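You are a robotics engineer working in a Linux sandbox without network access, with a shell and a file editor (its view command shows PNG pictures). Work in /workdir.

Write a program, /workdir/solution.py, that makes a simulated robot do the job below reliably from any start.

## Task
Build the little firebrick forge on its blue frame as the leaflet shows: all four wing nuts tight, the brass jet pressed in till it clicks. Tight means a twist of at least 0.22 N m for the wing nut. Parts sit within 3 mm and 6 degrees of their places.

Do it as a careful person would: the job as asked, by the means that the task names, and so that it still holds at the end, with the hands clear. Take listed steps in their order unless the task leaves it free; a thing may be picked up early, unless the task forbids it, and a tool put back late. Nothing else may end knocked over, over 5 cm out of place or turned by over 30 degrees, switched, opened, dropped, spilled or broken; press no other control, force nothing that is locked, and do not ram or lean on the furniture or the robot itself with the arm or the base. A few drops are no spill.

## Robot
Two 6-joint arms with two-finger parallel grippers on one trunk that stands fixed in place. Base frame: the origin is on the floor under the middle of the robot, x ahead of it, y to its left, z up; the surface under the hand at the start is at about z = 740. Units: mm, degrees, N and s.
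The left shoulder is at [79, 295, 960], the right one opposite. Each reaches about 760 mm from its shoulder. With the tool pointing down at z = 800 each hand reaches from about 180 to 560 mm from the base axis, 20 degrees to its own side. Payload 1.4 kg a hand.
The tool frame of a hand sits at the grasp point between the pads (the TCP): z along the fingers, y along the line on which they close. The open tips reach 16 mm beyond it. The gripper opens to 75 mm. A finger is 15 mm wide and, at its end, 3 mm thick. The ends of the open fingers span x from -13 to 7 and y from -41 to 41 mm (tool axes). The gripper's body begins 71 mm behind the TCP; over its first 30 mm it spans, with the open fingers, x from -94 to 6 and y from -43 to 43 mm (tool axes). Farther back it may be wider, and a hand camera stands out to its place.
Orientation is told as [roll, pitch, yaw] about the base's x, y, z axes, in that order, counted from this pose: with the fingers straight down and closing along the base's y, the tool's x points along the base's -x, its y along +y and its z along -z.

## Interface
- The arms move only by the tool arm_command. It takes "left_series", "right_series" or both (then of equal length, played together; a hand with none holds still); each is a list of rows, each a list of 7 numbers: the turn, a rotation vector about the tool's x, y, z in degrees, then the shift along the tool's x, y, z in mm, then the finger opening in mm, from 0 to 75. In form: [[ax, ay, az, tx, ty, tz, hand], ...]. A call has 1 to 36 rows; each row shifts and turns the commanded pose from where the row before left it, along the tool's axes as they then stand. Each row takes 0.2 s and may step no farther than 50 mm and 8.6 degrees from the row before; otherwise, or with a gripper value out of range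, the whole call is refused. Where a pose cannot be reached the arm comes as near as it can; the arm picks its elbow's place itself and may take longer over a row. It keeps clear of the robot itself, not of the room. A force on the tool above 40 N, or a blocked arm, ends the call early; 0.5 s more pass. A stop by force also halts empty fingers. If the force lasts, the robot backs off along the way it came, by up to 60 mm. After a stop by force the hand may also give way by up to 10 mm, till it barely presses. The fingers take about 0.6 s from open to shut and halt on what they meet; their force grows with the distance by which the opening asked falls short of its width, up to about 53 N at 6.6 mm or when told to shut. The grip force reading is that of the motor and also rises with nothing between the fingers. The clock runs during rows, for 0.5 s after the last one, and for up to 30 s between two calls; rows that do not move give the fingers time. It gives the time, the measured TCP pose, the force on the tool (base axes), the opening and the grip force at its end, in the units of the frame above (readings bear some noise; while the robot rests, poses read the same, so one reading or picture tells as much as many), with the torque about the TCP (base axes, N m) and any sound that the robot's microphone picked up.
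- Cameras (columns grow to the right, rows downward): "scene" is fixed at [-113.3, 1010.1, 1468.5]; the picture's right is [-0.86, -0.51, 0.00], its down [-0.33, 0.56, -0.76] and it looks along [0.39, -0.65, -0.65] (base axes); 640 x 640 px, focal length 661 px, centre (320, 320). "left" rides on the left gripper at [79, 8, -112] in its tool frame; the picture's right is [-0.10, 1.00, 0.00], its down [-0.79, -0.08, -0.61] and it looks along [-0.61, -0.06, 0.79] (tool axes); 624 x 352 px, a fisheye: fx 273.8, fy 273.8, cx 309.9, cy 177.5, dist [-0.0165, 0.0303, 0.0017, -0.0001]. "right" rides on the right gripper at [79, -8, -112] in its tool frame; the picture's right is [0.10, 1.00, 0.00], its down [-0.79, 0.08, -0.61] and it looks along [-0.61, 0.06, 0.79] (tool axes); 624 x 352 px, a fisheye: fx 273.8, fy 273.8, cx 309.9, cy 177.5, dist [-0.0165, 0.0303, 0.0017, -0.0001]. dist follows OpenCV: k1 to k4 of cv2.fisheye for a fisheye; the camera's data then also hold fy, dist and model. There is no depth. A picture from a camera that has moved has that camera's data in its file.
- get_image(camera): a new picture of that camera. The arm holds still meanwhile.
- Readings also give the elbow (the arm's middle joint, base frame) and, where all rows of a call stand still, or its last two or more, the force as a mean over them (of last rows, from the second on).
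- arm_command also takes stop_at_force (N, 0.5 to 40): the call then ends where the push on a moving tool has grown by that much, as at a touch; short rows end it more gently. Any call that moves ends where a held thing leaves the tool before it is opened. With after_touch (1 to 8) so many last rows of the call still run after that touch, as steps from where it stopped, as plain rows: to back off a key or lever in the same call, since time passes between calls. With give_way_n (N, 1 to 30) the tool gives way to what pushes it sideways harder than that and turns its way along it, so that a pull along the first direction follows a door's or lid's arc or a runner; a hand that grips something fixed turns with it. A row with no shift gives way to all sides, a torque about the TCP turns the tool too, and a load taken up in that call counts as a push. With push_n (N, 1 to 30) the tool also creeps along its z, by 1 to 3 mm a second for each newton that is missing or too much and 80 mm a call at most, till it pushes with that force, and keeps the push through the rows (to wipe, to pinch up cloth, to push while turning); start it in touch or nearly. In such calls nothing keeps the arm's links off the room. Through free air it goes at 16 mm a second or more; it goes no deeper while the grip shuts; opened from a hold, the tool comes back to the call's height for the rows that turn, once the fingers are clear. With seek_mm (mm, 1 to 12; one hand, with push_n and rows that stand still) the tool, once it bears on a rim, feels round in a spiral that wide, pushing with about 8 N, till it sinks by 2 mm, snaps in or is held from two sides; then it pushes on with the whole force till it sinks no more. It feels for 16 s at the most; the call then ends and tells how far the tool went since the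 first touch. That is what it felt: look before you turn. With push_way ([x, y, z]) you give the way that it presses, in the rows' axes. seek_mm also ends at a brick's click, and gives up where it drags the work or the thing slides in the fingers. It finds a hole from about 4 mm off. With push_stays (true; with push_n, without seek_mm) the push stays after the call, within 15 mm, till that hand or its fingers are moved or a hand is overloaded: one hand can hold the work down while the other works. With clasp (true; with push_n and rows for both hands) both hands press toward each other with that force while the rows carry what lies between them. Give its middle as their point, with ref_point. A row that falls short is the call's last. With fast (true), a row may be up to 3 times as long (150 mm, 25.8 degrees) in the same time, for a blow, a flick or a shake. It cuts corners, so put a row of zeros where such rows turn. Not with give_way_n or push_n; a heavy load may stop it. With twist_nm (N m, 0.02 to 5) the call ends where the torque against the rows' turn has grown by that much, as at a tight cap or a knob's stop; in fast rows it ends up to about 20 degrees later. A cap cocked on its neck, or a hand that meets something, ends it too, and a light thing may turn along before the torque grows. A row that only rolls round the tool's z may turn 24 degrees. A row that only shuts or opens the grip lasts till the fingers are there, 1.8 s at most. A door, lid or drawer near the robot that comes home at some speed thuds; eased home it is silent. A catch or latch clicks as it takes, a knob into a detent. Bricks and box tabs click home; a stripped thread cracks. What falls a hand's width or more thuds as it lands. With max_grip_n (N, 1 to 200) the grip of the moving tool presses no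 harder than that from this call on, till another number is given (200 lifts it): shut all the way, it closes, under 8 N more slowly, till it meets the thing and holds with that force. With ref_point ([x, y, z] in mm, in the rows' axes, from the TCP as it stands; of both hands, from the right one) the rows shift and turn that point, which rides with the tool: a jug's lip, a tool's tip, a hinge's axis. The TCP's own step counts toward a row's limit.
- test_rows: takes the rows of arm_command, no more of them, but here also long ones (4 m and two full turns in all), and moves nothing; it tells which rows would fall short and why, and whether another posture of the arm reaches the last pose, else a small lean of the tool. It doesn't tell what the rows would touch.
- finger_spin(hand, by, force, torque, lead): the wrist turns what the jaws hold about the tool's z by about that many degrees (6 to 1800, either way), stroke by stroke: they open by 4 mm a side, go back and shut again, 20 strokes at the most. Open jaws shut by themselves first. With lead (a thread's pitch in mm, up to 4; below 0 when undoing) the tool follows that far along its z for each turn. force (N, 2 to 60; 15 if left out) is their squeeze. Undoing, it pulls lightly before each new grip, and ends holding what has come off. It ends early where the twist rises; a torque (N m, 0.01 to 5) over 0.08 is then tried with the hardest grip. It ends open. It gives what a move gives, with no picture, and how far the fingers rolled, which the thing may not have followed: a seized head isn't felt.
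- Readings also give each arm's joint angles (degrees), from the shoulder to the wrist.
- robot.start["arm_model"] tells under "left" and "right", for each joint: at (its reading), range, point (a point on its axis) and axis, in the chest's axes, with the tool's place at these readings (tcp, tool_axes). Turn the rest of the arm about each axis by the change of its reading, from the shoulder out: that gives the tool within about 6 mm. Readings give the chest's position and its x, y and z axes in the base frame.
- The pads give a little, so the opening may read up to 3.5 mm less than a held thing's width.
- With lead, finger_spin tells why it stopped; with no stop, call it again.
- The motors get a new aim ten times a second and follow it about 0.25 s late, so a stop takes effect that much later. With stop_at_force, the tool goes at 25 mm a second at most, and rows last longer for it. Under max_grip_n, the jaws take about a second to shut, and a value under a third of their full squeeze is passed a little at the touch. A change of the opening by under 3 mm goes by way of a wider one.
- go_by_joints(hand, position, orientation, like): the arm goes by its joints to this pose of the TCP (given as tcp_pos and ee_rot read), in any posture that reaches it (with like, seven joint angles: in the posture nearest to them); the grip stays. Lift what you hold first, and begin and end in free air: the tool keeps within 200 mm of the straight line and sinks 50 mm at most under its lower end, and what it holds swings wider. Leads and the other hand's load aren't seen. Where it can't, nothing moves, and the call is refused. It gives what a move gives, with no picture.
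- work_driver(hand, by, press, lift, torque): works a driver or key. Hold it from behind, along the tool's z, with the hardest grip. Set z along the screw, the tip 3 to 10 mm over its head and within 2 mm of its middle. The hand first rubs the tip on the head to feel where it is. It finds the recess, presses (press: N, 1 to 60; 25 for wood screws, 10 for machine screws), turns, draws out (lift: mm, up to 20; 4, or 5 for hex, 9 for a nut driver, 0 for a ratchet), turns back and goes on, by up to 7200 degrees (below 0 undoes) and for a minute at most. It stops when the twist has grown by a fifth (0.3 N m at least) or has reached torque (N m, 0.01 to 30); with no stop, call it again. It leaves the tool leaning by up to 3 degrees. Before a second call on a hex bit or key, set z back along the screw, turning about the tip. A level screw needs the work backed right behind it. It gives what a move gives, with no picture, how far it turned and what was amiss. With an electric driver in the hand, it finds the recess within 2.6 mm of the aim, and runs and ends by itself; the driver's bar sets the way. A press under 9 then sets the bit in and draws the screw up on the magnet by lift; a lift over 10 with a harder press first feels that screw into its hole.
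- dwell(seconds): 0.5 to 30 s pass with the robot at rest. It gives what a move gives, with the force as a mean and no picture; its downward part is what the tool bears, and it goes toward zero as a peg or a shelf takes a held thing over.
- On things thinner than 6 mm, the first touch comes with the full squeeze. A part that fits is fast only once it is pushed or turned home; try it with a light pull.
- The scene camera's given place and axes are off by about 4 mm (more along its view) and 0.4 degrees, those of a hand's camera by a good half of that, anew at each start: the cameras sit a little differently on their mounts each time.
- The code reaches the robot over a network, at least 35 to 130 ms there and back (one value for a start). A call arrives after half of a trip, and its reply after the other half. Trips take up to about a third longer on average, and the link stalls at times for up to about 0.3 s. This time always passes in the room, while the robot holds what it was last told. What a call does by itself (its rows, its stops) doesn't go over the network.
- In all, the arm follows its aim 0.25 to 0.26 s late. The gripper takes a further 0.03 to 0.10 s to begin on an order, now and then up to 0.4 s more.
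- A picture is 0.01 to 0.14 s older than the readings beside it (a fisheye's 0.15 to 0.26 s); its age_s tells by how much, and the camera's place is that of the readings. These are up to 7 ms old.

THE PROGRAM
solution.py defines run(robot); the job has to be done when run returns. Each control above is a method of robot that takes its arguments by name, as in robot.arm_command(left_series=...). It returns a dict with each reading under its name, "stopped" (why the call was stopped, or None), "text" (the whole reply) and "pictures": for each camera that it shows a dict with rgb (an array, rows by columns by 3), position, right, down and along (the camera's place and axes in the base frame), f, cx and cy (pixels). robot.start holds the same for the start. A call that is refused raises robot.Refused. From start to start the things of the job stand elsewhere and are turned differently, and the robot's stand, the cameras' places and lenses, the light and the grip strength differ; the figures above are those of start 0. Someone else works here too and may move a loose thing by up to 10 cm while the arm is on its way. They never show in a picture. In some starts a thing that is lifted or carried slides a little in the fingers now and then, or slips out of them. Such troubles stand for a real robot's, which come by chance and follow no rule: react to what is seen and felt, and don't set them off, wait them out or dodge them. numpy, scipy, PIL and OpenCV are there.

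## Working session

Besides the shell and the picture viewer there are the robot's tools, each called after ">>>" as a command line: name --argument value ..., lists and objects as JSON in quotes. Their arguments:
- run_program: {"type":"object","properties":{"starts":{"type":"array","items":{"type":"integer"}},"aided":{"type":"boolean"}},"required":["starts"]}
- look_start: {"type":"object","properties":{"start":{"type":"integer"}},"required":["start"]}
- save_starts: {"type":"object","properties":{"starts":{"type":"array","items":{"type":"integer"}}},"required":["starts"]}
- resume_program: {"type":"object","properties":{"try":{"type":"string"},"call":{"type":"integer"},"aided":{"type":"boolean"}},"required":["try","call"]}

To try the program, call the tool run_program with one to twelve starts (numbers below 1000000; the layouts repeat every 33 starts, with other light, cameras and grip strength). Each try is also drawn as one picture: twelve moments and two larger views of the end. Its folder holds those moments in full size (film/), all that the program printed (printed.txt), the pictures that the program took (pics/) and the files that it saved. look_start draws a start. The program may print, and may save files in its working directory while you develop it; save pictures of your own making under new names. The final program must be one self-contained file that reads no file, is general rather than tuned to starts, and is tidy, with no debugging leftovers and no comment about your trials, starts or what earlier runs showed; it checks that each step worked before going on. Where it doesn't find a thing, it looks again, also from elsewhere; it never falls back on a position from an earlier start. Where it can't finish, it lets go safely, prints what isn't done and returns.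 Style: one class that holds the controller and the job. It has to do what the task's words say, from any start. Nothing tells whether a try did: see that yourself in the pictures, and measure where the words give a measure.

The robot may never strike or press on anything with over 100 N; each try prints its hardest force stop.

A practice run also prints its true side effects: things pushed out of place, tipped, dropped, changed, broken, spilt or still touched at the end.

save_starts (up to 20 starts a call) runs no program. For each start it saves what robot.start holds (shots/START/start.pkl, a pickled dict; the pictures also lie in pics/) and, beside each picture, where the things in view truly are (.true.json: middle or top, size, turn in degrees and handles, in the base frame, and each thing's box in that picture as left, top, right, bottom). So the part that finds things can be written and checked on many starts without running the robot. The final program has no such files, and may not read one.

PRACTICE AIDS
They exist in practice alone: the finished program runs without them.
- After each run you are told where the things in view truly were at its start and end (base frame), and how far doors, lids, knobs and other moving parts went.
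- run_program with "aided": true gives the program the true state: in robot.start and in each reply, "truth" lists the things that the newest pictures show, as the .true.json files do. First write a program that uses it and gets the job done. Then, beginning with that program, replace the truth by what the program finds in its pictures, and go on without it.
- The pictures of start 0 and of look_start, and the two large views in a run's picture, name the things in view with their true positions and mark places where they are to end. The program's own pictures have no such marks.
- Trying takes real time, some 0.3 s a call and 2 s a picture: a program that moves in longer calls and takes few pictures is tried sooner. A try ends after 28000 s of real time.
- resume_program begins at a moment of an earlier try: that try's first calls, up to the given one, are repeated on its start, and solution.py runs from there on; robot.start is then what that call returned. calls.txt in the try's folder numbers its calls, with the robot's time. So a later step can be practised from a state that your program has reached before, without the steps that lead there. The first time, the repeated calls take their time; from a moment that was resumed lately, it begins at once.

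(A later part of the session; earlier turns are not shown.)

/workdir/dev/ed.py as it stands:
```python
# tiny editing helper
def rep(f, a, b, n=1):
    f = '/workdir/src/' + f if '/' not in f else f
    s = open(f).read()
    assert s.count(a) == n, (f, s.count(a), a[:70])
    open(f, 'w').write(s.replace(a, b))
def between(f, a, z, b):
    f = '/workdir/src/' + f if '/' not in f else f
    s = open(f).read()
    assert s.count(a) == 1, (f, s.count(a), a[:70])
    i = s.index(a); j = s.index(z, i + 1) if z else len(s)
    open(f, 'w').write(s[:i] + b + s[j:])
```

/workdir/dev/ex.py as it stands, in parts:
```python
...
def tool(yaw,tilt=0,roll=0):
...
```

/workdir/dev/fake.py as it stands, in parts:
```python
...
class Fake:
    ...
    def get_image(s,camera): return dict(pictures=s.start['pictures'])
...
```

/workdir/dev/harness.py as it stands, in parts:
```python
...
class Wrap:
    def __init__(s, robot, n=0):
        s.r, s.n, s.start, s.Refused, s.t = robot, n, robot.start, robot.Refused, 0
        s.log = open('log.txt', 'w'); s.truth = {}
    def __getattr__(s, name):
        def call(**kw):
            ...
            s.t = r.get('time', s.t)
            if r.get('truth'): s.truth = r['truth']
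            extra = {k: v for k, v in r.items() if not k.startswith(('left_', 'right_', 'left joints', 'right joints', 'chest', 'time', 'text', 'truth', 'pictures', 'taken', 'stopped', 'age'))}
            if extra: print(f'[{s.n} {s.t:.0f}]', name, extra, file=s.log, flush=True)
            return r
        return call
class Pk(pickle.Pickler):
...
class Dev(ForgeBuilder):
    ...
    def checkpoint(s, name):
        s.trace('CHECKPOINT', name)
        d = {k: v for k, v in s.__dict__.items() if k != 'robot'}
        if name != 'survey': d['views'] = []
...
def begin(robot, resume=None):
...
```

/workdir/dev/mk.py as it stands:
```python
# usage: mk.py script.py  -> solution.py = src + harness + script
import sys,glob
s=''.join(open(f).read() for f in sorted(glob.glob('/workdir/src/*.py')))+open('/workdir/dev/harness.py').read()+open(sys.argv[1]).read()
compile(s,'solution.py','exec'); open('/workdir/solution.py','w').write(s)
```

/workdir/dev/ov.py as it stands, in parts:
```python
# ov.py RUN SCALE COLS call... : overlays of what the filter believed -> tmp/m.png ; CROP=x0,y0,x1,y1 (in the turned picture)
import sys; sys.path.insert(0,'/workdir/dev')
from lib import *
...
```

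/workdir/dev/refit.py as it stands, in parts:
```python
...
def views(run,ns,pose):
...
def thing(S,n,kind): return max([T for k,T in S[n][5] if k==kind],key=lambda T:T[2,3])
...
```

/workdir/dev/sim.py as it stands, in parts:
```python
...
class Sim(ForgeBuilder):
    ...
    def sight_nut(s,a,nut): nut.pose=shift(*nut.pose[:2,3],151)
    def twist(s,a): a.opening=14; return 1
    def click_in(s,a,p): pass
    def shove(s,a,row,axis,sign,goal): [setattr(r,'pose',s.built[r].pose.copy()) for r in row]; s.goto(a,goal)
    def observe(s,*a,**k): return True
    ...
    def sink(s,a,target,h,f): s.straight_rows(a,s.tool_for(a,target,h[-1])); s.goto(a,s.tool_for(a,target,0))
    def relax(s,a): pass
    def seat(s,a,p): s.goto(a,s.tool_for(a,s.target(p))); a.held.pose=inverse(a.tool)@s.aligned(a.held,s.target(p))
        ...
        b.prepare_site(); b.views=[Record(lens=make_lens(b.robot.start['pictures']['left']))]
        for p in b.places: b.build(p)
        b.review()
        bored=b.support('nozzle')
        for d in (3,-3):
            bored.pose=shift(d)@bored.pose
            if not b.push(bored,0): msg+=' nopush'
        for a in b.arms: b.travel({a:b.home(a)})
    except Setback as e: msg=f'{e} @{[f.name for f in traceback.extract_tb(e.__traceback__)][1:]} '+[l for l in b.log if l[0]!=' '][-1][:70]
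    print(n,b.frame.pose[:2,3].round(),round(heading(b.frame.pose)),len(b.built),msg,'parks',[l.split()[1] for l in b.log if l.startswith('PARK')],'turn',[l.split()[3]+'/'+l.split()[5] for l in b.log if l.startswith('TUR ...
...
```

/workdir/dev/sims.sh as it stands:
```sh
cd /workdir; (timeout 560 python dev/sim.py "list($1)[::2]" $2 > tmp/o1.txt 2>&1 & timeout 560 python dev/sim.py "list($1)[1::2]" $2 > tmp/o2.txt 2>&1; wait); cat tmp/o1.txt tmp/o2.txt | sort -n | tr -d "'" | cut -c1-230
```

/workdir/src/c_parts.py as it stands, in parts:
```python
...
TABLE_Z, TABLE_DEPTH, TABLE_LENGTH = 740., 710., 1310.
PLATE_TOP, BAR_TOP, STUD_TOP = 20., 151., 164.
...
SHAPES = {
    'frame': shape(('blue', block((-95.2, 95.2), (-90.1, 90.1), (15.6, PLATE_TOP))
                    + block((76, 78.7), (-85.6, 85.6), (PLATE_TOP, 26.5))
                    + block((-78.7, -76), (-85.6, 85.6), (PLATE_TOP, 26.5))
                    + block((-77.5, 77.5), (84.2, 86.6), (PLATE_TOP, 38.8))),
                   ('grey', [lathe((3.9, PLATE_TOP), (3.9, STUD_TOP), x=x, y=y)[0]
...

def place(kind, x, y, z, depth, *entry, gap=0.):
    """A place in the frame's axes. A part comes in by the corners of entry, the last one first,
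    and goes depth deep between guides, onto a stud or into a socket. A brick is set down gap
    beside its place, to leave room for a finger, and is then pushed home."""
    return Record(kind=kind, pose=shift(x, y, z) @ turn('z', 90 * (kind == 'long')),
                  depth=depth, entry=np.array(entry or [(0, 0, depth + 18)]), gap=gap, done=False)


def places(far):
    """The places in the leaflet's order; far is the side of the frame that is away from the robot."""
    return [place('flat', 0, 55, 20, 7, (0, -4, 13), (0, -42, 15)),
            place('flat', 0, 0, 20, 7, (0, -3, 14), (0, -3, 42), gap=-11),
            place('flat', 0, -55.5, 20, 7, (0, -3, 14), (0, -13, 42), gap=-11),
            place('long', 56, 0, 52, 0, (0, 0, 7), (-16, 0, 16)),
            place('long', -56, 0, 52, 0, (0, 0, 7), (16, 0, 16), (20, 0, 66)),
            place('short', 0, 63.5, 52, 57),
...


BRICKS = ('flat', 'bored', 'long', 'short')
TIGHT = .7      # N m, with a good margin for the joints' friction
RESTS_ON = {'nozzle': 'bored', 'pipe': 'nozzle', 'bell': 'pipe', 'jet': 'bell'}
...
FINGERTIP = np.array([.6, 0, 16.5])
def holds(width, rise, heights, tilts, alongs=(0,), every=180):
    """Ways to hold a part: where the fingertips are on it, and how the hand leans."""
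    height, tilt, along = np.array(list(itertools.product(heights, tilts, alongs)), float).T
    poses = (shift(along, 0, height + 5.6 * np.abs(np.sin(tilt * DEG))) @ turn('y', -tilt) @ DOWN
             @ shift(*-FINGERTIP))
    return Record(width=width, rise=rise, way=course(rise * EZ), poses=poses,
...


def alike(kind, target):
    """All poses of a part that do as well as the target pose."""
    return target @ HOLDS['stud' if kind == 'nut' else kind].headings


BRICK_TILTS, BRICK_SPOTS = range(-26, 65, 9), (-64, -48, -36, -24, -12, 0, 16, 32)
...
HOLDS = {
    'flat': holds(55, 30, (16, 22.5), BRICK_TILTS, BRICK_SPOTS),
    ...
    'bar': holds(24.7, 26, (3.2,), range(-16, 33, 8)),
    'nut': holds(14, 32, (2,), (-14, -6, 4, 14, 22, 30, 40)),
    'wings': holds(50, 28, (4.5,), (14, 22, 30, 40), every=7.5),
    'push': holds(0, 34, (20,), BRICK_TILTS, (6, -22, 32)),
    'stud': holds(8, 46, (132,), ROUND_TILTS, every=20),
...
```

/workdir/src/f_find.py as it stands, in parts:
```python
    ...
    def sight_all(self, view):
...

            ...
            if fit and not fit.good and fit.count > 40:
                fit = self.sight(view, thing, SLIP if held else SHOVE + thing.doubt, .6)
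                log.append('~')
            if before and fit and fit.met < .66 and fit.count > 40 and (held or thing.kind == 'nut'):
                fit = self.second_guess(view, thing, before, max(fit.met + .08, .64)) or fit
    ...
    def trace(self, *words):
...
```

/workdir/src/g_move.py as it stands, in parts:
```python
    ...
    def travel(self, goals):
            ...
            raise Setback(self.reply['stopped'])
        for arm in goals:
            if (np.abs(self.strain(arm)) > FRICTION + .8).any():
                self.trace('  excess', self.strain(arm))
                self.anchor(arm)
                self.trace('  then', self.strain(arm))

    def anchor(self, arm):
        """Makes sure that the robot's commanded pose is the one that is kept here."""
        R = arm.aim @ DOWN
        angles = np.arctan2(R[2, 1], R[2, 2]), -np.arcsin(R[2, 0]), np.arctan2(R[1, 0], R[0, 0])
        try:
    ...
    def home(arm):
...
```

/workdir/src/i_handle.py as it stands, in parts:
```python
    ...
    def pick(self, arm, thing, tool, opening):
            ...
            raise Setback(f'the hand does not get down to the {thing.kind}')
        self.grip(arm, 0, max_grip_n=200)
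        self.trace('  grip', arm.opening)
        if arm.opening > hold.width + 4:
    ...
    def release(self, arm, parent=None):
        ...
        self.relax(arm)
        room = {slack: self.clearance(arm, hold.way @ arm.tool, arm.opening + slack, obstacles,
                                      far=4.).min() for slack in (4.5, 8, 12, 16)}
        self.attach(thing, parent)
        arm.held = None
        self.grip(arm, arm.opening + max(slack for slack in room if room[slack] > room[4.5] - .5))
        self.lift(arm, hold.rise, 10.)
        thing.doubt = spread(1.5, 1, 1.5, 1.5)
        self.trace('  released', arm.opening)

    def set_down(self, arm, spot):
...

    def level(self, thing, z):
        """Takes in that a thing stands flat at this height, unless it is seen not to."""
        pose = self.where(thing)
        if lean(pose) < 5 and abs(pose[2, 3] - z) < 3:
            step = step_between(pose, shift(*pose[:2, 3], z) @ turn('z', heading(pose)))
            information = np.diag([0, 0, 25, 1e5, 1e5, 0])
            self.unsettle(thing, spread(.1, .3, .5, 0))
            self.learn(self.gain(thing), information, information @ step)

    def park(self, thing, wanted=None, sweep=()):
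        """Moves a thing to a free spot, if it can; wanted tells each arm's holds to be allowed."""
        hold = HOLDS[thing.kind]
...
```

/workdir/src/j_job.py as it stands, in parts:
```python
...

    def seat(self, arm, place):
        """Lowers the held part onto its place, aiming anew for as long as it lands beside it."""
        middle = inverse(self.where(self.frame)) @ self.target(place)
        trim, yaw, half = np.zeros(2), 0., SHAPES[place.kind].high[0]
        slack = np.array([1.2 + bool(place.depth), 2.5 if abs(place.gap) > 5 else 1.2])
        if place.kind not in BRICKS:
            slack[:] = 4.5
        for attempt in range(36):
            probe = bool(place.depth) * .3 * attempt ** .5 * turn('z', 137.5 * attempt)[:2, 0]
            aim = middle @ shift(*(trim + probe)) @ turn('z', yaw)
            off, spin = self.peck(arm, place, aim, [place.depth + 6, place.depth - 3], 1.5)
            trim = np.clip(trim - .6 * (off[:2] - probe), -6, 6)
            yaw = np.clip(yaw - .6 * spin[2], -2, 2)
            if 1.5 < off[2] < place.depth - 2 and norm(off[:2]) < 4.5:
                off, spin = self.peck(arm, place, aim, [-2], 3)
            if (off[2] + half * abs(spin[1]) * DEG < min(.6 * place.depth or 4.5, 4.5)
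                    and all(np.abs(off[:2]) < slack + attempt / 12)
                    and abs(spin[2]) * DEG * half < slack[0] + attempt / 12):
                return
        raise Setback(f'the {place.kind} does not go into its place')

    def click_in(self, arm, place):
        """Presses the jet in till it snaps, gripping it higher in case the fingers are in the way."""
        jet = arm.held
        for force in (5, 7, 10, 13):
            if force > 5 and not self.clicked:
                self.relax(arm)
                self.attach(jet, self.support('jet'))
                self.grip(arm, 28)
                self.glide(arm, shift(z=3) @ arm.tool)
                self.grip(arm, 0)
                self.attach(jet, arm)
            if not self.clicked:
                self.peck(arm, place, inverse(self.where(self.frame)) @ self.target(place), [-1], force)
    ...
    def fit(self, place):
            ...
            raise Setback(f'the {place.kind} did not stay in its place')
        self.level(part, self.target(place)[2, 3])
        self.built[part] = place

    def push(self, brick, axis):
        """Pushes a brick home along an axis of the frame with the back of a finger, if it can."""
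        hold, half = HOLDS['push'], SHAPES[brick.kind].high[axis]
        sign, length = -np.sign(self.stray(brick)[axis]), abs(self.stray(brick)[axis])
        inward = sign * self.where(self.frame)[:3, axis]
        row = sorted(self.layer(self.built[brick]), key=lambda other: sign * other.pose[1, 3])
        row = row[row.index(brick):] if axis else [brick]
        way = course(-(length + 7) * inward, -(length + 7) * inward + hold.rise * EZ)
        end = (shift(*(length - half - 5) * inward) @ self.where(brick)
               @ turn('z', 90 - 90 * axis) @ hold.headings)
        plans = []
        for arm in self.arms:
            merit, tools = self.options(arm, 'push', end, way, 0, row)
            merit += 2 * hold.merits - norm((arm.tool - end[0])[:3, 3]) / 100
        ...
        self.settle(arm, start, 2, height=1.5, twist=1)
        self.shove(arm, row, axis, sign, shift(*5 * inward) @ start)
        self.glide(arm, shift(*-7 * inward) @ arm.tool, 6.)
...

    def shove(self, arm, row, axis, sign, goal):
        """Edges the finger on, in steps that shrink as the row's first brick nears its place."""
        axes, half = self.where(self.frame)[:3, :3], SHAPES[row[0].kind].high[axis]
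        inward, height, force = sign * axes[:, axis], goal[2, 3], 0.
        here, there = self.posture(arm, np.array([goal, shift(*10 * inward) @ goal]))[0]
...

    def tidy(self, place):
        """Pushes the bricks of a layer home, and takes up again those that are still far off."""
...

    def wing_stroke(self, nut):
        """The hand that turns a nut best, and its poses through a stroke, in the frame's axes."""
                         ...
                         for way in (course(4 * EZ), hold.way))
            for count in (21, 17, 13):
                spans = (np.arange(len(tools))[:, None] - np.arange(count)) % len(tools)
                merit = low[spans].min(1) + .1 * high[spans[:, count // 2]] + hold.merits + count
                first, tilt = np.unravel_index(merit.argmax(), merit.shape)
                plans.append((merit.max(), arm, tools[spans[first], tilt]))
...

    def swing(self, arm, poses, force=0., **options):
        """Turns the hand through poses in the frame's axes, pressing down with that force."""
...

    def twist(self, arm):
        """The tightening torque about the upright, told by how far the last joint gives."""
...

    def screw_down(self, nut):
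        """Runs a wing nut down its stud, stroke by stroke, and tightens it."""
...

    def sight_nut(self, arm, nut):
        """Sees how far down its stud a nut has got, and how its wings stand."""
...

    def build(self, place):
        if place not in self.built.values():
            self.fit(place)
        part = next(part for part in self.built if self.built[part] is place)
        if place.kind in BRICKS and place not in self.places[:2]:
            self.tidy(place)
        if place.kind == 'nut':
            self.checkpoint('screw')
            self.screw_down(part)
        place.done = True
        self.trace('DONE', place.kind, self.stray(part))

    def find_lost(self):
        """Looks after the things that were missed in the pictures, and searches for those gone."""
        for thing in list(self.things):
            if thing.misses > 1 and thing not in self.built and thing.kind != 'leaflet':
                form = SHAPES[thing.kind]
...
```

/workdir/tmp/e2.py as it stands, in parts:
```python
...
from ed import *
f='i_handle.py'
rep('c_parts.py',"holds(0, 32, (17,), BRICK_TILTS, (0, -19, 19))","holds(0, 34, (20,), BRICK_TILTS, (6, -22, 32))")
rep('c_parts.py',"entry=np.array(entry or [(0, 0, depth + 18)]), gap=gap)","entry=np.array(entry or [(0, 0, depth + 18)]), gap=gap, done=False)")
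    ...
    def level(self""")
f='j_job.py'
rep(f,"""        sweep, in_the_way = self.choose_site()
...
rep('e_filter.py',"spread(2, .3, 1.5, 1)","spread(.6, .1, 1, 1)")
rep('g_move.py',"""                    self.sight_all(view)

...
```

```bash
cd /workdir; cat runs/039_start52/pics/996_scene.json | cut -c1-400; echo; cp -r src src_bak_039; cat > tmp/e1.py <<'EOF'
import sys; sys.path.insert(0,'/workdir/dev')
from ed import *
# A
rep('c_parts.py', '''    poses = (shift(along, 0, height + 5.6 * np.abs(np.sin(tilt * DEG))) @ turn('y', -tilt) @ DOWN
             @ shift(*-FINGERTIP))''', '''    poses = (shift(along + .135 * (tilt - 15), 0, height + 5.6 * np.abs(np.sin(tilt * DEG)))
             @ turn('y', -tilt) @ DOWN @ shift(*-FINGERTIP))''')
rep('c_parts.py', "'nut': holds(14, 32, (2,),", "'nut': holds(14, 32, (2.8,),")
rep('c_parts.py', "'wings': holds(50, 28, (4.5,), (14, 22, 30, 40), every=7.5),", "'wings': holds(50, 28, (4.5,), (6, 14, 22, 30, 40), every=7.5),")
rep('c_parts.py', "TIGHT = .7      # N m, with a good margin for the joints' friction", "TIGHT = .52     # N m, with a margin for the joints' friction")
rep('c_parts.py', "place('long', 56, 0", "place('long', 56.4, 0")
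rep('c_parts.py', "place('long', -56, 0", "place('long', -56.4, 0")
# B
rep('i_handle.py', '''        self.grip(arm, 0, max_grip_n=200)
        self.trace('  grip', arm.opening)''', '''        if SHAPES[thing.kind].radius < 40:
            self.grip(arm, 0, max_grip_n=10)
        self.grip(arm, 0, max_grip_n=200)
        self.trace('  grip', arm.opening)''')
# C
rep('i_handle.py', '''        self.relax(arm)
        room = {slack: self.clearance(arm, hold.way @ arm.tool, arm.opening + slack, obstacles,
                                      far=4.).min() for slack in (4.5, 8, 12, 16)}
        self.attach(thing, parent)
        arm.held = None
        self.grip(arm, arm.opening + max(slack for slack in room if room[slack] > room[4.5] - .5))
''', '''        room = {slack: self.clearance(arm, hold.way @ arm.tool, arm.opening + slack, obstacles,
                                      far=4.).min() for slack in (4.5, 8, 12, 16)}
        slack = max(slack for slack in room if room[slack] > room[4.5] - .5)
        if slack < 8 or thing.kind not in BRICKS:
            self.relax(arm)
        self.attach(thing, parent)
        arm.held = None
        self.grip(arm, arm.opening + slack)
''')
# G
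rep('f_find.py', '''                fit = self.sight(view, thing, SLIP if held else SHOVE + thing.doubt, .6)
''', '''                fit = self.sight(view, thing, SLIP if held else SHOVE + thing.doubt,
                                 .7 if thing in self.built and not before else .6)
''')
# H
between('i_handle.py', '    def level(self, thing, z):', '    def park(', '''    def level(self, thing, z):
        """Takes in that a thing stands flat at this height, unless it is seen not to."""
        pose = self.where(thing)
        if lean(pose) < 6 and abs(pose[2, 3] - z) < 4.5:
            step = step_between(pose, shift(*pose[:2, 3], z) @ turn('z', heading(pose)))
            information = np.diag([0, 0, 25, 1e6, 1e6, 0])
            self.unsettle(thing, spread(.1 + abs(step[2]), 3, 3, lean(pose) / 2))
            self.learn(self.gain(thing), information, information @ step)
            self.sight(self.views[-1], thing)

''')
# D, J, K
between('j_job.py', '    def seat(self, arm, place):', '    def click_in(', '''    def seat(self, arm, place):
        """Lowers the held part onto its place, aiming anew for as long as it lands beside it."""
        middle = inverse(self.where(self.frame)) @ self.target(place)
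        trim, yaw, half, wild = np.zeros(2), 0., SHAPES[place.kind].high[0], 0
        for attempt in range(36):
            probe = bool(place.depth) * .3 * attempt ** .5 * turn('z', 137.5 * attempt)[:2, 0]
            aim = middle @ shift(*(trim + probe)) @ turn('z', yaw)
            off, spin = self.peck(arm, place, aim, [place.depth + 6, place.depth - 3], 1.5)
            trim = np.clip(trim - .6 * (off[:2] - probe), -6, 6)
            yaw = np.clip(yaw - .6 * spin[2], -2, 2)
            if 1.5 < off[2] < place.depth - 2 and norm(off[:2]) < 4.5:
                if place.kind == 'short':
                    aim = middle @ shift(*.3 * trim) @ turn('z', yaw)
                off, spin = self.peck(arm, place, aim, [-2], 3)
            ends = np.abs(off) + half * DEG * np.abs(spin[[0, 2, 1]]) * (0, .6, 1)
            if ends[2] < min(.6 * place.depth or 4.5, 4.5) and all(
                    ends[:2] < place.slack + attempt / 12):
                return
            wild += norm(off[:2]) > 12 or norm(spin[:2]) > 8
            if wild > 3:
                break
        raise Setback(f'the {place.kind} does not go into its place')

''')
between('c_parts.py', 'def place(kind', 'def places(far)', '''def place(kind, x, y, z, depth, *entry, gap=0.):
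    """A place in the frame's axes. A part comes in by the corners of entry, the last one first,
    and goes depth deep between guides, onto a stud or into a socket. A brick is set down gap
    beside its place, to leave room for a finger, and is then pushed home. Slack is how far off
    the part may seem, along and across, when it is let go."""
    slack = (1.2 + bool(depth), 2.8 if gap else 1.3) if kind in BRICKS else (4.5, 4.5)
    return Record(kind=kind, pose=shift(x, y, z) @ turn('z', 90 * (kind == 'long')), depth=depth,
                  entry=np.array(entry or [(0, 0, depth + 18)]), gap=gap, slack=np.array(slack),
                  done=False, tight=False)


''')
rep('j_job.py', '''        self.level(part, self.target(place)[2, 3])
        self.built[part] = place
''', '''        self.level(part, self.target(place)[2, 3])
        if place.kind == 'bar':
            self.put(part, place.pose, spread(.5, .1, .1, .4), self.frame)
        self.built[part] = place
''')
# E
rep('j_job.py', '''        hold, half = HOLDS['push'], SHAPES[brick.kind].high[axis]
''', '''        hold, wall = HOLDS['push'], brick.kind == 'long'
        half, top = SHAPES[brick.kind].high[[axis - wall, 2]]
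''')
rep('j_job.py', '''        row = row[row.index(brick):] if axis else [brick]
''', '''        row = row[row.index(brick):] if axis and not wall else [brick]
''')
rep('j_job.py', '''        end = (shift(*(length - half - 5) * inward) @ self.where(brick)
               @ turn('z', 90 - 90 * axis) @ hold.headings)
''', '''        end = (shift(*(length - half - 5) * inward + top * EZ) @ self.where(self.frame)
               @ shift(*brick.pose[:3, 3]) @ turn('z', 90 - 90 * axis) @ hold.headings)
        wanted = np.abs(apply(hold.poses, FINGERTIP[None])[:, 0, 0]) < (14 if wall else 34)
''')
rep('j_job.py', "self.options(arm, 'push', end, way, 0, row)", "self.options(arm, 'push', end, way, 0, row, wanted)")
rep('j_job.py', "self.shove(arm, row, axis, sign, shift(*5 * inward) @ start)", "self.shove(arm, row, half, axis, sign, shift(*5 * inward) @ start)")
rep('j_job.py', "def shove(self, arm, row, axis, sign, goal):", "def shove(self, arm, row, half, axis, sign, goal):")
rep('j_job.py', "        axes, half = self.where(self.frame)[:3, :3], SHAPES[row[0].kind].high[axis]\n", "        axes = self.where(self.frame)[:3, :3]\n")
rep('c_parts.py', "'push': holds(0, 34, (20,), BRICK_TILTS, (6, -22, 32)),", "'push': holds(0, 34, (-12,), BRICK_TILTS, (5, -22, 28)),")
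# F
between('j_job.py', '    def tidy(self, place):', '    def wing_stroke(', '''    def tidy(self, last):
        """Pushes the bricks of a layer home, and takes the last one up again if it is still off."""
        place = self.built[last]
        axes = {'flat': (1,) if place.depth else (0, 1), 'bored': (0, 1), 'long': (1,), 'short': ()}
        for limit in np.arange(1.4, 2.3, .15) + .4 * (last.kind == 'long'):
            faults = sorted(((abs(self.stray(brick)[axis]), brick, axis) for axis in axes[last.kind]
                             for brick in self.layer(place)), key=lambda fault: -fault[0])
            if not any(self.push(brick, axis) for size, brick, axis in faults if size > limit):
                break
        off = self.stray(last)[:2] * (1.4 if last.kind == 'long' else 1, 1)
        if norm(off) > min(2.3 + self.whim / 5, 2.8) and any(
                self.pickups(arm, last)[0].max() > -np.inf for arm in self.arms):
            self.built.pop(last)
            raise Setback(f'the {last.kind} brick has to be set again')

''')
rep('j_job.py', "            for count in (21, 17, 13):\n", "            for count in (25, 23, 21, 19, 17):\n")
between('j_job.py', '    def swing(self, arm, poses', '    def twist(', '''    def swing(self, arm, stroke, last, force=0., **options):
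        """Turns the hand on to a pose of a stroke, pressing down on the way. Tells where it got."""
        poses = self.where(self.frame) @ stroke
        first = (poses[:, :3, 1] @ arm.tool[:3, 1]).argmax()
        steps = np.r_[first, np.linspace(first, last, abs(last - first) + 1).round()].astype(int)
        path, tip = self.posture(arm, poses[steps])[0], apply(poses[0], FINGERTIP)
        orders = [self.order(arm, q) + joint_torques(arm.base, q, tip, -push * EZ) / STIFFNESS
                  for q, push in zip(path, np.minimum(np.abs(last - steps), force))]
        orders += .8 * np.clip(3 * np.gradient(path, axis=0), -FRICTION, FRICTION)
        if self.play({arm: eased(orders, 50, swing=24 if 'fast' in options else 8.2)}, **options):
            return last
        return min((poses[:, :3, 1] @ arm.tool[:3, 1]).argmax(), last - 1)

''')
between('j_job.py', '    def screw_down(self, nut):', '    def sight_nut(', '''    def turn_nut(self, arm, nut, stroke, most=999):
        """Turns a nut stroke by stroke till it is tight, or by at most so many steps of a stroke.

        The closing fingers turn a free nut their way; any other is gripped as its wings stand.
        """
        end, free = len(stroke) - 1, False
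        for _ in range(26):
            high, twist = nut.pose[2, 3] > BAR_TOP + 5.5, 0.
            suits = np.abs(stroke[:, :3, 1] @ nut.pose[:3, 1])
            first = at = 0 if free else (suits >= min(suits.max(), .95)).argmax()
            self.swing(arm, stroke, first, fast=True)
            self.check_command(arm)
            self.grip(arm, 0, max_grip_n=20)
            if abs(arm.opening - 14) < 3:
                at = self.swing(arm, stroke, min(first + most, end), 3 * high,
                                twist_nm=.2 if most > 99 else 2, max_grip_n=20 if free else 200)
                twist = self.twist(arm)
                self.trace('  stroke', first, at, arm.opening, self.strain(arm), twist, apply(inverse(self.where(self.frame) @ stroke[at]) @ arm.tool, FINGERTIP) - FINGERTIP)
            while at < min(first + most, end) and abs(arm.opening - 14) < 3:
                at = self.swing(arm, stroke, at + 1, max_grip_n=200)
                twist = self.twist(arm)
                self.trace('  tighten', at, arm.opening, self.strain(arm), twist, self.reply[arm.hand + '_torque'][2])
                if not TIGHT / 2 < twist < TIGHT:
                    break
            held = abs(arm.opening - 14) < 3
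            free, most = held and at == end and twist < TIGHT / 2, most - held * (at - first)
            if not free:
                self.relax(arm)
            self.grip(arm, HOLDS['wings'].width, max_grip_n=200)
            if high or not free or most <= 0:
                self.sight_nut(arm, nut)
            if held and twist >= TIGHT or most <= 0:
                return
        raise Setback('the nut does not get tight')

    def screw_down(self, nut, finally_):
        """Runs a wing nut down its stud. Unless that is final, it is then eased off its seat."""
        hold, (arm, stroke) = HOLDS['wings'], self.wing_stroke(nut)
        middle = len(stroke) // 2
        self.checkpoint('screw')
        arm.grip = arm.opening = hold.width
        self.reach(arm, shift(z=hold.rise) @ self.where(self.frame) @ stroke[middle])
        self.observe(arm)
        self.glide(arm, self.where(self.frame) @ stroke[middle])
        self.sight_nut(arm, nut)
        self.turn_nut(arm, nut, stroke)
        seated = nut.pose[2, 3] < BAR_TOP + 3
        if not (finally_ and seated):
            self.turn_nut(arm, nut, stroke[::-1], 10 if seated else 30)
        self.swing(arm, stroke, middle)
        self.lift(arm, hold.rise)
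        if not seated:
            raise Setback('the nut jams on its way down')
        self.built[nut].tight = finally_

''')
rep('j_job.py', 'finally_', 'final', 3)
between('j_job.py', '    def build(self, place):', '    def find_lost(', '''    def build(self, place):
        if place not in self.built.values():
            self.fit(place)
        part = next(part for part in self.built if self.built[part] is place)
        if place.kind in BRICKS and place not in self.places[:2]:
            self.tidy(part)
        if place.kind == 'nut':
            # A bar that is clamped at one end only tips up, so its nuts are tightened together.
            pair = [nut for nut in self.layer(place) if nut.pose[1, 3] * part.pose[1, 3] > 0]
            for nut in pair[::-1]:
                if not self.built[nut].tight:
                    self.screw_down(nut, len(pair) == 2)
        place.done = True
        self.trace('DONE', place.kind, self.stray(part))

''')
rep('g_move.py', '''        for arm in goals:
            if (np.abs(self.strain(arm)) > FRICTION + .8).any():
                self.trace('  excess', self.strain(arm))
                self.anchor(arm)
                self.trace('  then', self.strain(arm))
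''', '''        for arm in goals:
            self.check_command(arm)

    def check_command(self, arm):
        """In free air, more strain than friction explains means that a row has fallen short."""
        if (np.abs(self.strain(arm)) > FRICTION + .8).any():
            self.trace('  excess', self.strain(arm))
            self.anchor(arm)
            self.trace('  then', self.strain(arm))
''')
EOF
python tmp/e1.py; python - <<'EOF'
import sys; sys.path.insert(0,'/workdir/dev')
from lib import *
print({k:round(SHAPES[k].radius) for k in SHAPES})
EOF
```

```text
{'frame': 151, 'leaflet': 262, 'flat': 82, 'bored': 82, 'long': 89, 'short': 49, 'bar': 98, 'bell': 43, 'nozzle': 38, 'pipe': 45, 'rest': 62, 'jet': 24, 'nut': 21}cat: runs/039_start52/pics/996_scene.json: No such file or directory
```

```bash
cd /workdir; python - <<'EOF'
import sys; sys.path.insert(0,'/workdir/dev')
from ed import *
rep('i_handle.py','SHAPES[thing.kind].radius < 40','SHAPES[thing.kind].radius < 46')
H='/workdir/dev/harness.py'
rep(H,"            if r.get('truth'): s.truth = r['truth']\n","""            if r.get('truth'):
                s.truth = r['truth']
                with open('truth.pkl', 'ab') as f: pickle.dump((s.n, s.t, s.truth), f)
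            if time.time() > s.limit: raise SystemError('wall clock')
""")
rep(H,"s.truth = {}\n","s.truth = {}; s.limit = time.time() + 3600\n")
rep(H,"        s.trace('CHECKPOINT', name)\n","        s.trace('CHECKPOINT', name, time.strftime('%H:%M:%S'), '%.0f' % time.process_time())\n")
S='/workdir/dev/sim.py'
rep(S,"    def twist(s,a): a.opening=14; return 1\n","    def turn_nut(s,*a): pass\n")
rep(S,"def shove(s,a,row,axis,sign,goal)","def shove(s,a,row,half,axis,sign,goal)")
rep(S,"        for p in b.places: b.build(p)\n","""        for p in b.places:
            b.build(p)
            if p.kind=='long':
                w=list(b.built)[-1]
                for d in (3,-3):
                    w.pose=shift(0,d)@w.pose
                    if not b.push(w,1): msg+=' nowallpush%d'%d; w.pose=p.pose.copy()
""")
EOF
cat > dev/x_full.py <<'EOF'
LIMIT, SETBACKS, WATCH = 3600, 10, True
def run(robot):
    b=begin(robot); b.robot.limit=time.time()+LIMIT
    back=b.back_off; n=[0]
    def back_off():
        n[0]+=1
        if n[0]>SETBACKS: raise SystemError('setbacks')
        back()
    Dev.back_off=lambda s: back_off()
    if WATCH:
        def screw_down(s,nut,final):
            ForgeBuilder.screw_down(s,nut,final)
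            s.robot.get_image(camera='scene')
            for _ in range(4): s.robot.dwell(seconds=4)
        Dev.screw_down=screw_down
    try:
        b.work(); b.checkpoint('end'); b.finish()
    except Exception as e:
        traceback.print_exc(file=b.robot.log); b.robot.log.flush(); print('CRASH',repr(e))
    b.robot.limit+=999; b.robot.get_image(camera='scene')
EOF
python dev/mk.py dev/x_full.py; time sh dev/sims.sh '[1,3,5,7,28,31]'
```

```text
                                                 ~~~~~~~~~^^^^^^^^^^^^^^^^^^^^^^^^^
                                                 ~~~~~~~~~^^^^^^^^^^^^^^^^^^^^^^^^^
               ~~~~~~~~~~^^^^
               ~~~~~~~~~~^^^^
    b.prepare_site(); b.views=[Record(lens=make_lens(b.robot.start[pictures][left]))]
    b.prepare_site(); b.views=[Record(lens=make_lens(b.robot.start[pictures][left]))]
    self.level(thing, TABLE_Z)
    self.level(thing, TABLE_Z)
    self.set_down(arm, spot)
    self.set_down(arm, spot)
    self.sight(self.views[-1], thing)
    self.sight(self.views[-1], thing)
    waiting = [thing for thing in waiting if not self.park(thing, sweep=sweep[::3])]
    waiting = [thing for thing in waiting if not self.park(thing, sweep=sweep[::3])]
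    ~~~~~~~~~~^^^^^^^^^^^^^^^^
    ~~~~~~~~~~^^^^^^^^^^^^^^^^
    ~~~~~~~~~~~~~^^^^^^^^^^^
    ~~~~~~~~~~~~~^^^^^^^^^^^
    ~~~~~~~~~~~~~~^^
    ~~~~~~~~~~~~~~^^
  File "/workdir/dev/sim.py", line 68, in <module>
  File "/workdir/dev/sim.py", line 68, in <module>
  File "/workdir/tmp/forge.py", line 1802, in set_down
  File "/workdir/tmp/forge.py", line 1802, in set_down
  File "/workdir/tmp/forge.py", line 1823, in level
  File "/workdir/tmp/forge.py", line 1823, in level
  File "/workdir/tmp/forge.py", line 1846, in park
  File "/workdir/tmp/forge.py", line 1846, in park
  File "/workdir/tmp/forge.py", line 1920, in prepare_site
  File "/workdir/tmp/forge.py", line 1920, in prepare_site
IndexError: list index out of range
IndexError: list index out of range
Traceback (most recent call last):
Traceback (most recent call last):
real	0m1.747s
user	0m2.:00s
sys	0m0.259s
```

```bash
cd /workdir; sed -i 's/^    def relax(s,a): pass/    def relax(s,a): pass\n    def level(s,*a): pass/' dev/sim.py; time sh dev/sims.sh '[1,3,5,7,28,31]'
```

```text
1 [423. -13.] -90 19 ok parks [flat, flat, bar, short] turn [25/14, 21/40, 25/14, 25/14, 25/14, 25/14] push [28, 19, 1, 37, 19, 19, 10, 10, 10] 26s
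3 [353.  17.] -90 19 ok parks [long, bar, long] turn [25/14, 25/14, 25/14, 25/14, 25/14, 25/14] push [28, 10, 1, 10, 1, 10, 10, 10, 10] 26s
5 [442.  28.] 90 19 ok parks [long, short, bell, nut, nut] turn [25/14, 25/14, 25/14, 21/22, 19/30, 21/22] push [37, 1, 37, 1, 46, 10, 10, 10, 10] 23s
7 [435.  27.] -90 14 no way to bring a nut to its place @[build, fit, fetch] BRING [ 432.78 -245.    740.  ] [ 8.51 46.18 94.37 38.4  -1.7  -5.46] parks [nut, nut, bar, long, nut, nut, nut, nut, nut] turn [21/40, 21/22, 21/40, 25/
28 [374. -13.] -91 10 no way to bring a bar to its place @[build, fit, fetch] FETCH bar -inf [5, 5] parks [flat, long, flat, bar] turn [] push [28, 10, 1, 28, 19, 10, 10] 17s
31 [404.  47.] -90 10 no way to bring a bar to its place @[build, fit, fetch] FETCH bar -inf [5, 4] parks [long, short, nut, jet, bored] turn [] push [28, 37, 10, 46, 19, 10, 10] 19s
real	1m7.544s
user	2m12.549s
sys	0m0.593s
```

```bash
cd /workdir; python - <<'EOF'
import sys; sys.path.insert(0,'/workdir/dev')
from ed import *
rep('c_parts.py','''    """All poses of a part that do as well as the target pose."""
    return target @ HOLDS['stud' if kind == 'nut' else kind].headings''','''    """All poses of a part that do as well as the target pose; on a stud, a nut may stand any way."""
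    on_stud = kind == 'nut' and target[2, 3] > TABLE_Z + BAR_TOP
    return target @ HOLDS['stud' if on_stud else kind].headings''')
rep('j_job.py','+ hold.merits + count\n','+ 3 * hold.merits + count\n')
EOF
(V=1 python dev/sim.py '[28]' | tail -12 | cut -c1-150 > tmp/o1.txt &  python dev/sim.py '[7]' > tmp/o2.txt; wait); cat tmp/o1.txt tmp/o2.txt; cat > tmp/t60.py <<'EOF'
import sys; sys.path.insert(0,'/workdir/dev')
from sim import *
for n in (28,31):
    b=Sim(n)
    try:
        b.prepare_site()
        for p in b.places: b.build(p)
    except Setback as e: pass
    print(n,vars(b.table))
    for t in b.things:
        if t not in b.built: print('  ',t.kind,b.where(t)[:2,3].round(),round(heading(b.where(t))))
    for t in b.loose('bar'):
        for a in b.arms: print(a.hand,'pickups',b.pickups(a,t)[0], 'alone',b.pickups(a,t,but=b.things)[0],'askew',b.askew(a,t)[0],b.askew(a,t,b.things)[0])
EOF
python tmp/t60.py
```

```text
PUSH flat 1 14.0 left 11.7 tilt 10 [-54.02  28.06  91.97  53.39  -7.22 -38.68]
DONE flat [0. 0. 0.]
FETCH bar -inf [3, 3]
PARK bar [ 405. -270.] 13.2
PICK bar right [ 253.79 -209.    760.24] tilt 8 [-3.11  0.    3.98] [ 18.1   29.99 129.58  31.74   2.41 -19.55]
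BRING [ 405. -270.  740.] [ 3.63 51.89 87.69 52.27  0.07 -5.27]
FETCH bar 12.1 [3, 3]
PICK bar right [ 399.   -270.79  760.05] tilt 24 [1.21 0.   5.48] [  4.71  28.79 129.64   1.6   -2.5   -5.98]
BRING [428.99 -13.96 881.  ] [33.3  40.23 71.45 57.85 19.74 51.49]
PUT bar [-0.  0.  0.] [0. 0. 0.] None
DONE bar [0. 0. 0.]
FETCH bar -inf [5, 5]
7 [435.  27.] -90 14 the nut sits badly in the hand @['build', 'fit', 'fetch', 'make_way', '<genexpr>', 'park', 'set_down', 'bring'] PICK nut right [ 647.87 -191.45  759.43] tilt 40 [3.37 0.   6.4 ] [ 6. parks ['nut', 'nut', 'bar', 'long', 'nut'] turn ['19/30', '21/22', '19/30', '25/14'] push ['28', '46', '1', '37', '1', '10', '10'] 19s
28 {'front': 175, 'back': 885, 'right': np.float64(-607.8658754153889), 'left': np.float64(702.1341245846111)}
   frame [374. -13.] -91
   bar [205.  -5.] -95
   nozzle [ 429. -440.] 167
   pipe [ 300. -367.] -90
   bell [ 541. -483.] 177
   nut [ 265. -145.] 85
   leaflet [575. 330.] 0
   rest [ 300. -397.] -90
   jet [ 378. -167.] 9
   nut [ 603. -459.] 19
   nut [ 230. -273.] 92
   nut [ 461. -212.] 69
left pickups [-inf -inf -inf -inf -inf -inf -inf] alone [-inf -inf -inf -inf -inf -inf -inf] askew [-inf -inf -inf -inf -inf -inf -inf] [-inf -inf -inf -inf -inf -inf -inf]
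right pickups [-inf -inf -inf -inf -inf -inf -inf] alone [-inf -inf -inf -inf -inf -inf -inf] askew [-inf -inf -inf -inf -inf -inf -inf] [-inf -inf -inf -inf -inf -inf -inf]
31 {'front': 175, 'back': 885, 'right': -495, 'left': 815}
   frame [404.  47.] -90
   bar [204. 163.] -92
   nozzle [679.  27.] -57
   pipe [ 310. -164.] -90
   bell [ 259. -237.] 44
   nut [331. 480.] -120
   leaflet [664. 330.] 0
   rest [ 310. -194.] -90
   jet [ 405. -171.] 119
   nut [ 369. -101.] 70
   nut [ 628. -169.] 47
   nut [ 665. -354.] 166
left pickups [-inf -inf -inf -inf -inf -inf -inf] alone [-inf -inf -inf -inf -inf -inf -inf] askew [-inf -inf -inf -inf -inf -inf -inf] [-inf -inf -inf -inf -inf -inf -inf]
right pickups [-inf -inf -inf -inf -inf -inf -inf] alone [-inf -inf -inf -inf -inf -inf -inf] askew [-inf -inf -inf -inf -inf -inf -inf] [-inf -inf -inf -inf -inf -inf -inf]
```

```bash
cd /workdir; cat > dev/x_b.py <<'EOF'
def run(robot):
    b=begin(robot)
    print(robot.start['chest position'],[a.base for a in b.arms])
    for arm,y,yaw in ((b.arms[0],-5,-95),(b.arms[1],-5,85),(b.arms[1],163,88)):
      for z in (3.2,35):
        for cant in (0,7,14):
          out=[]
          for x in (225,215,210,205,200,195,190,180):
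            best=None
            for sg in (1,-1):
                T=shift(x,y,740+z+1.5)@turn('z',yaw)@turn('x',sg*cant)@turn('y',-16)@DOWN@shift(*-FINGERTIP)
                if best is None or T[0,2]<best[0,2]: best=T
            st=step_between(arm.aim,best)
            r=robot.test_rows(**{arm.hand+'_series':[np.r_[st[3:]/DEG,st[:3],39].tolist()]})
            t=r['text']
            if not out and z==3.2 and cant==0 or x==180 and z==3.2 and cant==0: print(t[:400])
            import re
            m=re.search(r'([0-9.]+) mm',t)
            out.append((x,m and m.group(1)))
          print(arm.hand,y,z,cant,out)
EOF
python dev/mk.py dev/x_b.py
```

```text
(no output)
```

>>> run_program --starts '[28]' --aided true

```text
start 28: the program ran to its end; ended at 20 s after 144 calls; force stops 0; side effects: none; picture: runs/041_start28/film.png
truly, at the start (base frame, mm): forge frame middle [374.0, -13.0, 822.0], turned -91.0 degrees; flat firebrick middle [257.0, 154.0, 756.0], turned -2.0 degrees; flat firebrick middle [435.0, 129.0, 756.0], turned -2.0 degrees; flat firebrick middle [235.0, 277.0, 756.0], turned -10.0 degrees; flat firebrick middle [464.0, 263.0, 756.0], turned -3.0 degrees; flat firebrick middle [244.0, 390.0, 756.0], turned -173.0 degrees; bored firebrick middle [420.0, 414.0, 756.0], turned -27.0 degrees; long firebrick middle [567.0, -138.0, 768.0], turned -51.0 degrees; clamp bar middle [254.0, -209.0, 745.0], turned 0.0 degrees; long firebrick middle [587.0, -341.0, 768.0], turned -15.0 degrees; clamp bar middle [205.0, -5.0, 745.0], turned -95.0 degrees; short firebrick middle [403.0, -262.0, 768.0], turned 98.0 degrees; burner nozzle middle [429.0, -440.0, 763.0], turned 167.0 degrees; burner pipe middle [300.0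, -367.0, 796.0], turned -90.0 degrees; air bell middle [541.0, -483.0, 765.0], turned 177.0 degrees; wing nut middle [265.0, -145.0, 749.0], turned 85.0 degrees
truly, at the end (base frame, mm): forge frame middle [374.0, -13.0, 822.0], turned -91.0 degrees; flat firebrick middle [257.0, 154.0, 756.0], turned -2.0 degrees; flat firebrick middle [435.0, 129.0, 756.0], turned -2.0 degrees; flat firebrick middle [235.0, 277.0, 756.0], turned -10.0 degrees; flat firebrick middle [464.0, 263.0, 756.0], turned -3.0 degrees; flat firebrick middle [244.0, 390.0, 756.0], turned -173.0 degrees; bored firebrick middle [420.0, 414.0, 756.0], turned -27.0 degrees; long firebrick middle [567.0, -138.0, 768.0], turned -51.0 degrees; clamp bar middle [254.0, -209.0, 745.0], turned 0.0 degrees; long firebrick middle [587.0, -341.0, 768.0], turned -15.0 degrees; clamp bar middle [205.0, -5.0, 745.0], turned -95.0 degrees; short firebrick middle [403.0, -262.0, 768.0], turned 98.0 degrees; burner nozzle middle [429.0, -440.0, 763.0], turned 167.0 degrees; burner pipe middle [300.0, -367.0, 796.0], turned -90.0 degrees; air bell middle [541.0, -483.0, 765.0], turned 177.0 degrees; wing nut middle [265.0, -145.0, 749.0], turned 85.0 degrees
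9.0'), (190, '38.0'), (180, '53.0')]
right hand would fall short: row 1 (row 1: the arm would meet the other arm; short by 130.0 mm and 30.0 degrees; no clear posture reaches the last pose from here; it does with the tool turned by [23.0, 18.0, 6.0] degrees about the base axes)
right hand would fall short: row 1 (row 1: the arm would meet the other arm; short by 139.0 mm and 31.0 degrees; no clear posture reaches the last pose from here)
right -5 3.2 0 [(225, '130.0'), (215, '132.0'), (210, '132.0'), (205, '133.0'), (200, '134.0'), (195, '136.0'), (190, '136.0'), (180, '139.0')]
right -5 3.2 7 [(225, '119.0'), (215, '119.0'), (210, '120.0'), (205, '120.0'), (200, '122.0'), (195, '122.0'), (190, '123.0'), (180, '125.0')]
right -5 3.2 14 [(225, '107.0'), (215, '107.0'), (210, '109.0'), (205, '109.0'), (200, '110.0'), (195, '111.0'), (190, '111.0'), (180, '112.0')]
right -5 35 0 [(225, '127.0'), (215, '129.0'), (210, '129.0'), (205, '130.0'), (200, '130.0'), (195, '132.0'), (190, '133.0'), (180, '134.0')]
right -5 35 7 [(225, '120.0'), (215, '121.0'), (210, '122.0'), (205, '123.0'), (200, '124.0'), (195, '124.0'), (190, '125.0'), (180, '128.0')]
right -5 35 14 [(225, '111.0'), (215, '112.0'), (210, '112.0'), (205, '114.0'), (200, '115.0'), (195, '115.0'), (190, '116.0'), (180, '118.0')]
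right hand would fall short: row 1 (row 1: the arm would meet the other arm; short by 299.0 mm and 52.0 degrees; no clear posture reaches the last pose from here)
right hand would fall short: row 1 (row 1: the arm would meet the other arm; short by 306.0 mm and 52.0 degrees; no clear posture reaches the last pose from here)
right 163 3.2 0 [(225, '299.0'), (215, '300.0'), (210, '301.0'), (205, '301.0'), (200, '302.0'), (195, '302.0'), (190, '304.0'), (180, '306.0')]
right 163 3.2 7 [(225, '295.0'), (215, '296.0'), (210, '298.0'), (205, '298.0'), (200, '299.0'), (195, '299.0'), (190, '300.0'), (180, '301.0')]
right 163 3.2 14 [(225, '288.0'), (215, '290.0'), (210, '292.0'), (205, '292.0'), (200, '293.0'), (195, '293.0'), (190, '294.0'), (180, '296.0')]
right 163 35 0 [(225, '282.0'), (215, '283.0'), (210, '284.0'), (205, '284.0'), (200, '285.0'), (195, '285.0'), (190, '286.0'), (180, '287.0')]
right 163 35 7 [(225, '281.0'), (215, '282.0'), (210, '283.0'), (205, '284.0'), (200, '284.0'), (195, '285.0'), (190, '286.0'), (180, '287.0')]
right 163 35 14 [(225, '275.0'), (215, '279.0'), (210, '281.0'), (205, '281.0'), (200, '282.0'), (195, '283.0'), (190, '284.0'), (180, '285.0')]
```

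```bash
cd /workdir; head -12 runs/041_start28/printed.txt | cut -c1-330
```

```text
[0.0, 0.1, 960.0] [array([ 60., 300., 960.]), array([  60., -300.,  960.])]
left hand would fall short: row 1 (row 1: the arm would meet the robot's body; short by 10.0 mm and 4.0 degrees; no clear posture reaches the last pose from here; it does with the tool turned by [1.0, 14.0, -4.0] degrees about the base axes)
left hand would fall short: row 1 (row 1: the arm would meet the robot's body; short by 82.0 mm and 33.0 degrees; no clear posture reaches the last pose from here)
left -5 3.2 0 [(225, '10.0'), (215, '47.0'), (210, '52.0'), (205, '58.0'), (200, '64.0'), (195, '68.0'), (190, '72.0'), (180, '82.0')]
left -5 3.2 7 [(225, None), (215, '9.0'), (210, '36.0'), (205, '45.0'), (200, '53.0'), (195, '58.0'), (190, '65.0'), (180, '76.0')]
left -5 3.2 14 [(225, None), (215, None), (210, None), (205, '12.0'), (200, '36.0'), (195, '46.0'), (190, '53.0'), (180, '67.0')]
left -5 35 0 [(225, '5.0'), (215, '26.0'), (210, '32.0'), (205, '37.0'), (200, '43.0'), (195, '49.0'), (190, '53.0'), (180, '63.0')]
left -5 35 7 [(225, None), (215, '7.0'), (210, '17.0'), (205, '26.0'), (200, '34.0'), (195, '40.0'), (190, '47.0'), (180, '58.0')]
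left -5 35 14 [(225, None), (215, None), (210, None), (205, '6.0'), (200, '20.0'), (195, '29.0'), (190, '38.0'), (180, '53.0')]
right hand would fall short: row 1 (row 1: the arm would meet the other arm; short by 130.0 mm and 30.0 degrees; no clear posture reaches the last pose from here; it does with the tool turned by [23.0, 18.0, 6.0] degrees about the base axes)
right hand would fall short: row 1 (row 1: the arm would meet the other arm; short by 139.0 mm and 31.0 degrees; no clear posture reaches the last pose from here)
right -5 3.2 0 [(225, '130.0'), (215, '132.0'), (210, '132.0'), (205, '133.0'), (200, '134.0'), (195, '136.0'), (190, '136.0'), (180, '139.0')]
```

```bash
cd /workdir; cat > dev/x_b.py <<'EOF'
def run(robot):
    b=begin(robot); arm=b.arms[0]
    b.travel({b.arms[1]:b.home(b.arms[1])})
    b.travel({arm:tool_pose(arm.base,-10,380,900,10)})
    rng=np.random.default_rng(1); out=[]
    while len(out)<330:
        y=rng.uniform(-20,560); z=rng.choice([745,760,775,800,830,860,900]); yaw=np.degrees(np.arctan2(y-300,170))+rng.uniform(-100,100); tilt=rng.uniform(-25,55); op=rng.choice([20,40,70])
        T=shift(np.array([330,250,200,150]),y,z)@turn('z',yaw)@turn('y',-tilt)@DOWN@shift(*-FINGERTIP)
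        if backward(arm.base,T)[1][:3].min()<3: continue
        st=[step_between(arm.aim,T[0]),step_between(T[0],T[3])]
        r=robot.test_rows(left_series=[np.r_[s[3:]/DEG,s[:3],op].tolist() for s in st])
        out.append((y,z,yaw,tilt,op,T[3],r['text']))
    pickle.dump(out,open('lim.pkl','wb'))
EOF
python dev/mk.py dev/x_b.py
```

```text
(no output)
```

>>> run_program --starts '[28]' --aided true

```text
start 28: the program ran to its end; ended at 51 s after 332 calls; force stops 0; side effects: none; picture: runs/042_start28/film.png
truly, at the start (base frame, mm): forge frame middle [374.0, -13.0, 822.0], turned -91.0 degrees; flat firebrick middle [257.0, 154.0, 756.0], turned -2.0 degrees; flat firebrick middle [435.0, 129.0, 756.0], turned -2.0 degrees; flat firebrick middle [235.0, 277.0, 756.0], turned -10.0 degrees; flat firebrick middle [464.0, 263.0, 756.0], turned -3.0 degrees; flat firebrick middle [244.0, 390.0, 756.0], turned -173.0 degrees; bored firebrick middle [420.0, 414.0, 756.0], turned -27.0 degrees; long firebrick middle [567.0, -138.0, 768.0], turned -51.0 degrees; clamp bar middle [254.0, -209.0, 745.0], turned 0.0 degrees; long firebrick middle [587.0, -341.0, 768.0], turned -15.0 degrees; clamp bar middle [205.0, -5.0, 745.0], turned -95.0 degrees; short firebrick middle [403.0, -262.0, 768.0], turned 98.0 degrees; burner nozzle middle [429.0, -440.0, 763.0], turned 167.0 degrees; burner pipe middle [300.0, -367.0, 796.0], turned -90.0 degrees; air bell middle [541.0, -483.0, 765.0], turned 177.0 degrees; wing nut middle [265.0, -145.0, 749.0], turned 85.0 degrees
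truly, at the end (base frame, mm): forge frame middle [374.0, -13.0, 822.0], turned -91.0 degrees; flat firebrick middle [257.0, 154.0, 756.0], turned -2.0 degrees; flat firebrick middle [435.0, 129.0, 756.0], turned -2.0 degrees; flat firebrick middle [235.0, 277.0, 756.0], turned -10.0 degrees; flat firebrick middle [464.0, 263.0, 756.0], turned -3.0 degrees; flat firebrick middle [244.0, 390.0, 756.0], turned -173.0 degrees; bored firebrick middle [420.0, 414.0, 756.0], turned -27.0 degrees; long firebrick middle [567.0, -138.0, 768.0], turned -51.0 degrees; clamp bar middle [254.0, -209.0, 745.0], turned 0.0 degrees; long firebrick middle [587.0, -341.0, 768.0], turned -15.0 degrees; clamp bar middle [205.0, -5.0, 745.0], turned -95.0 degrees; short firebrick middle [403.0, -262.0, 768.0], turned 98.0 degrees; burner nozzle middle [429.0, -440.0, 763.0], turned 167.0 degrees; burner pipe middle [300.0, -367.0, 796.0], turned -90.0 degrees; air bell middle [541.0, -483.0, 765.0], turned 177.0 degrees; wing nut middle [265.0, -145.0, 749.0], turned 85.0 degrees
```

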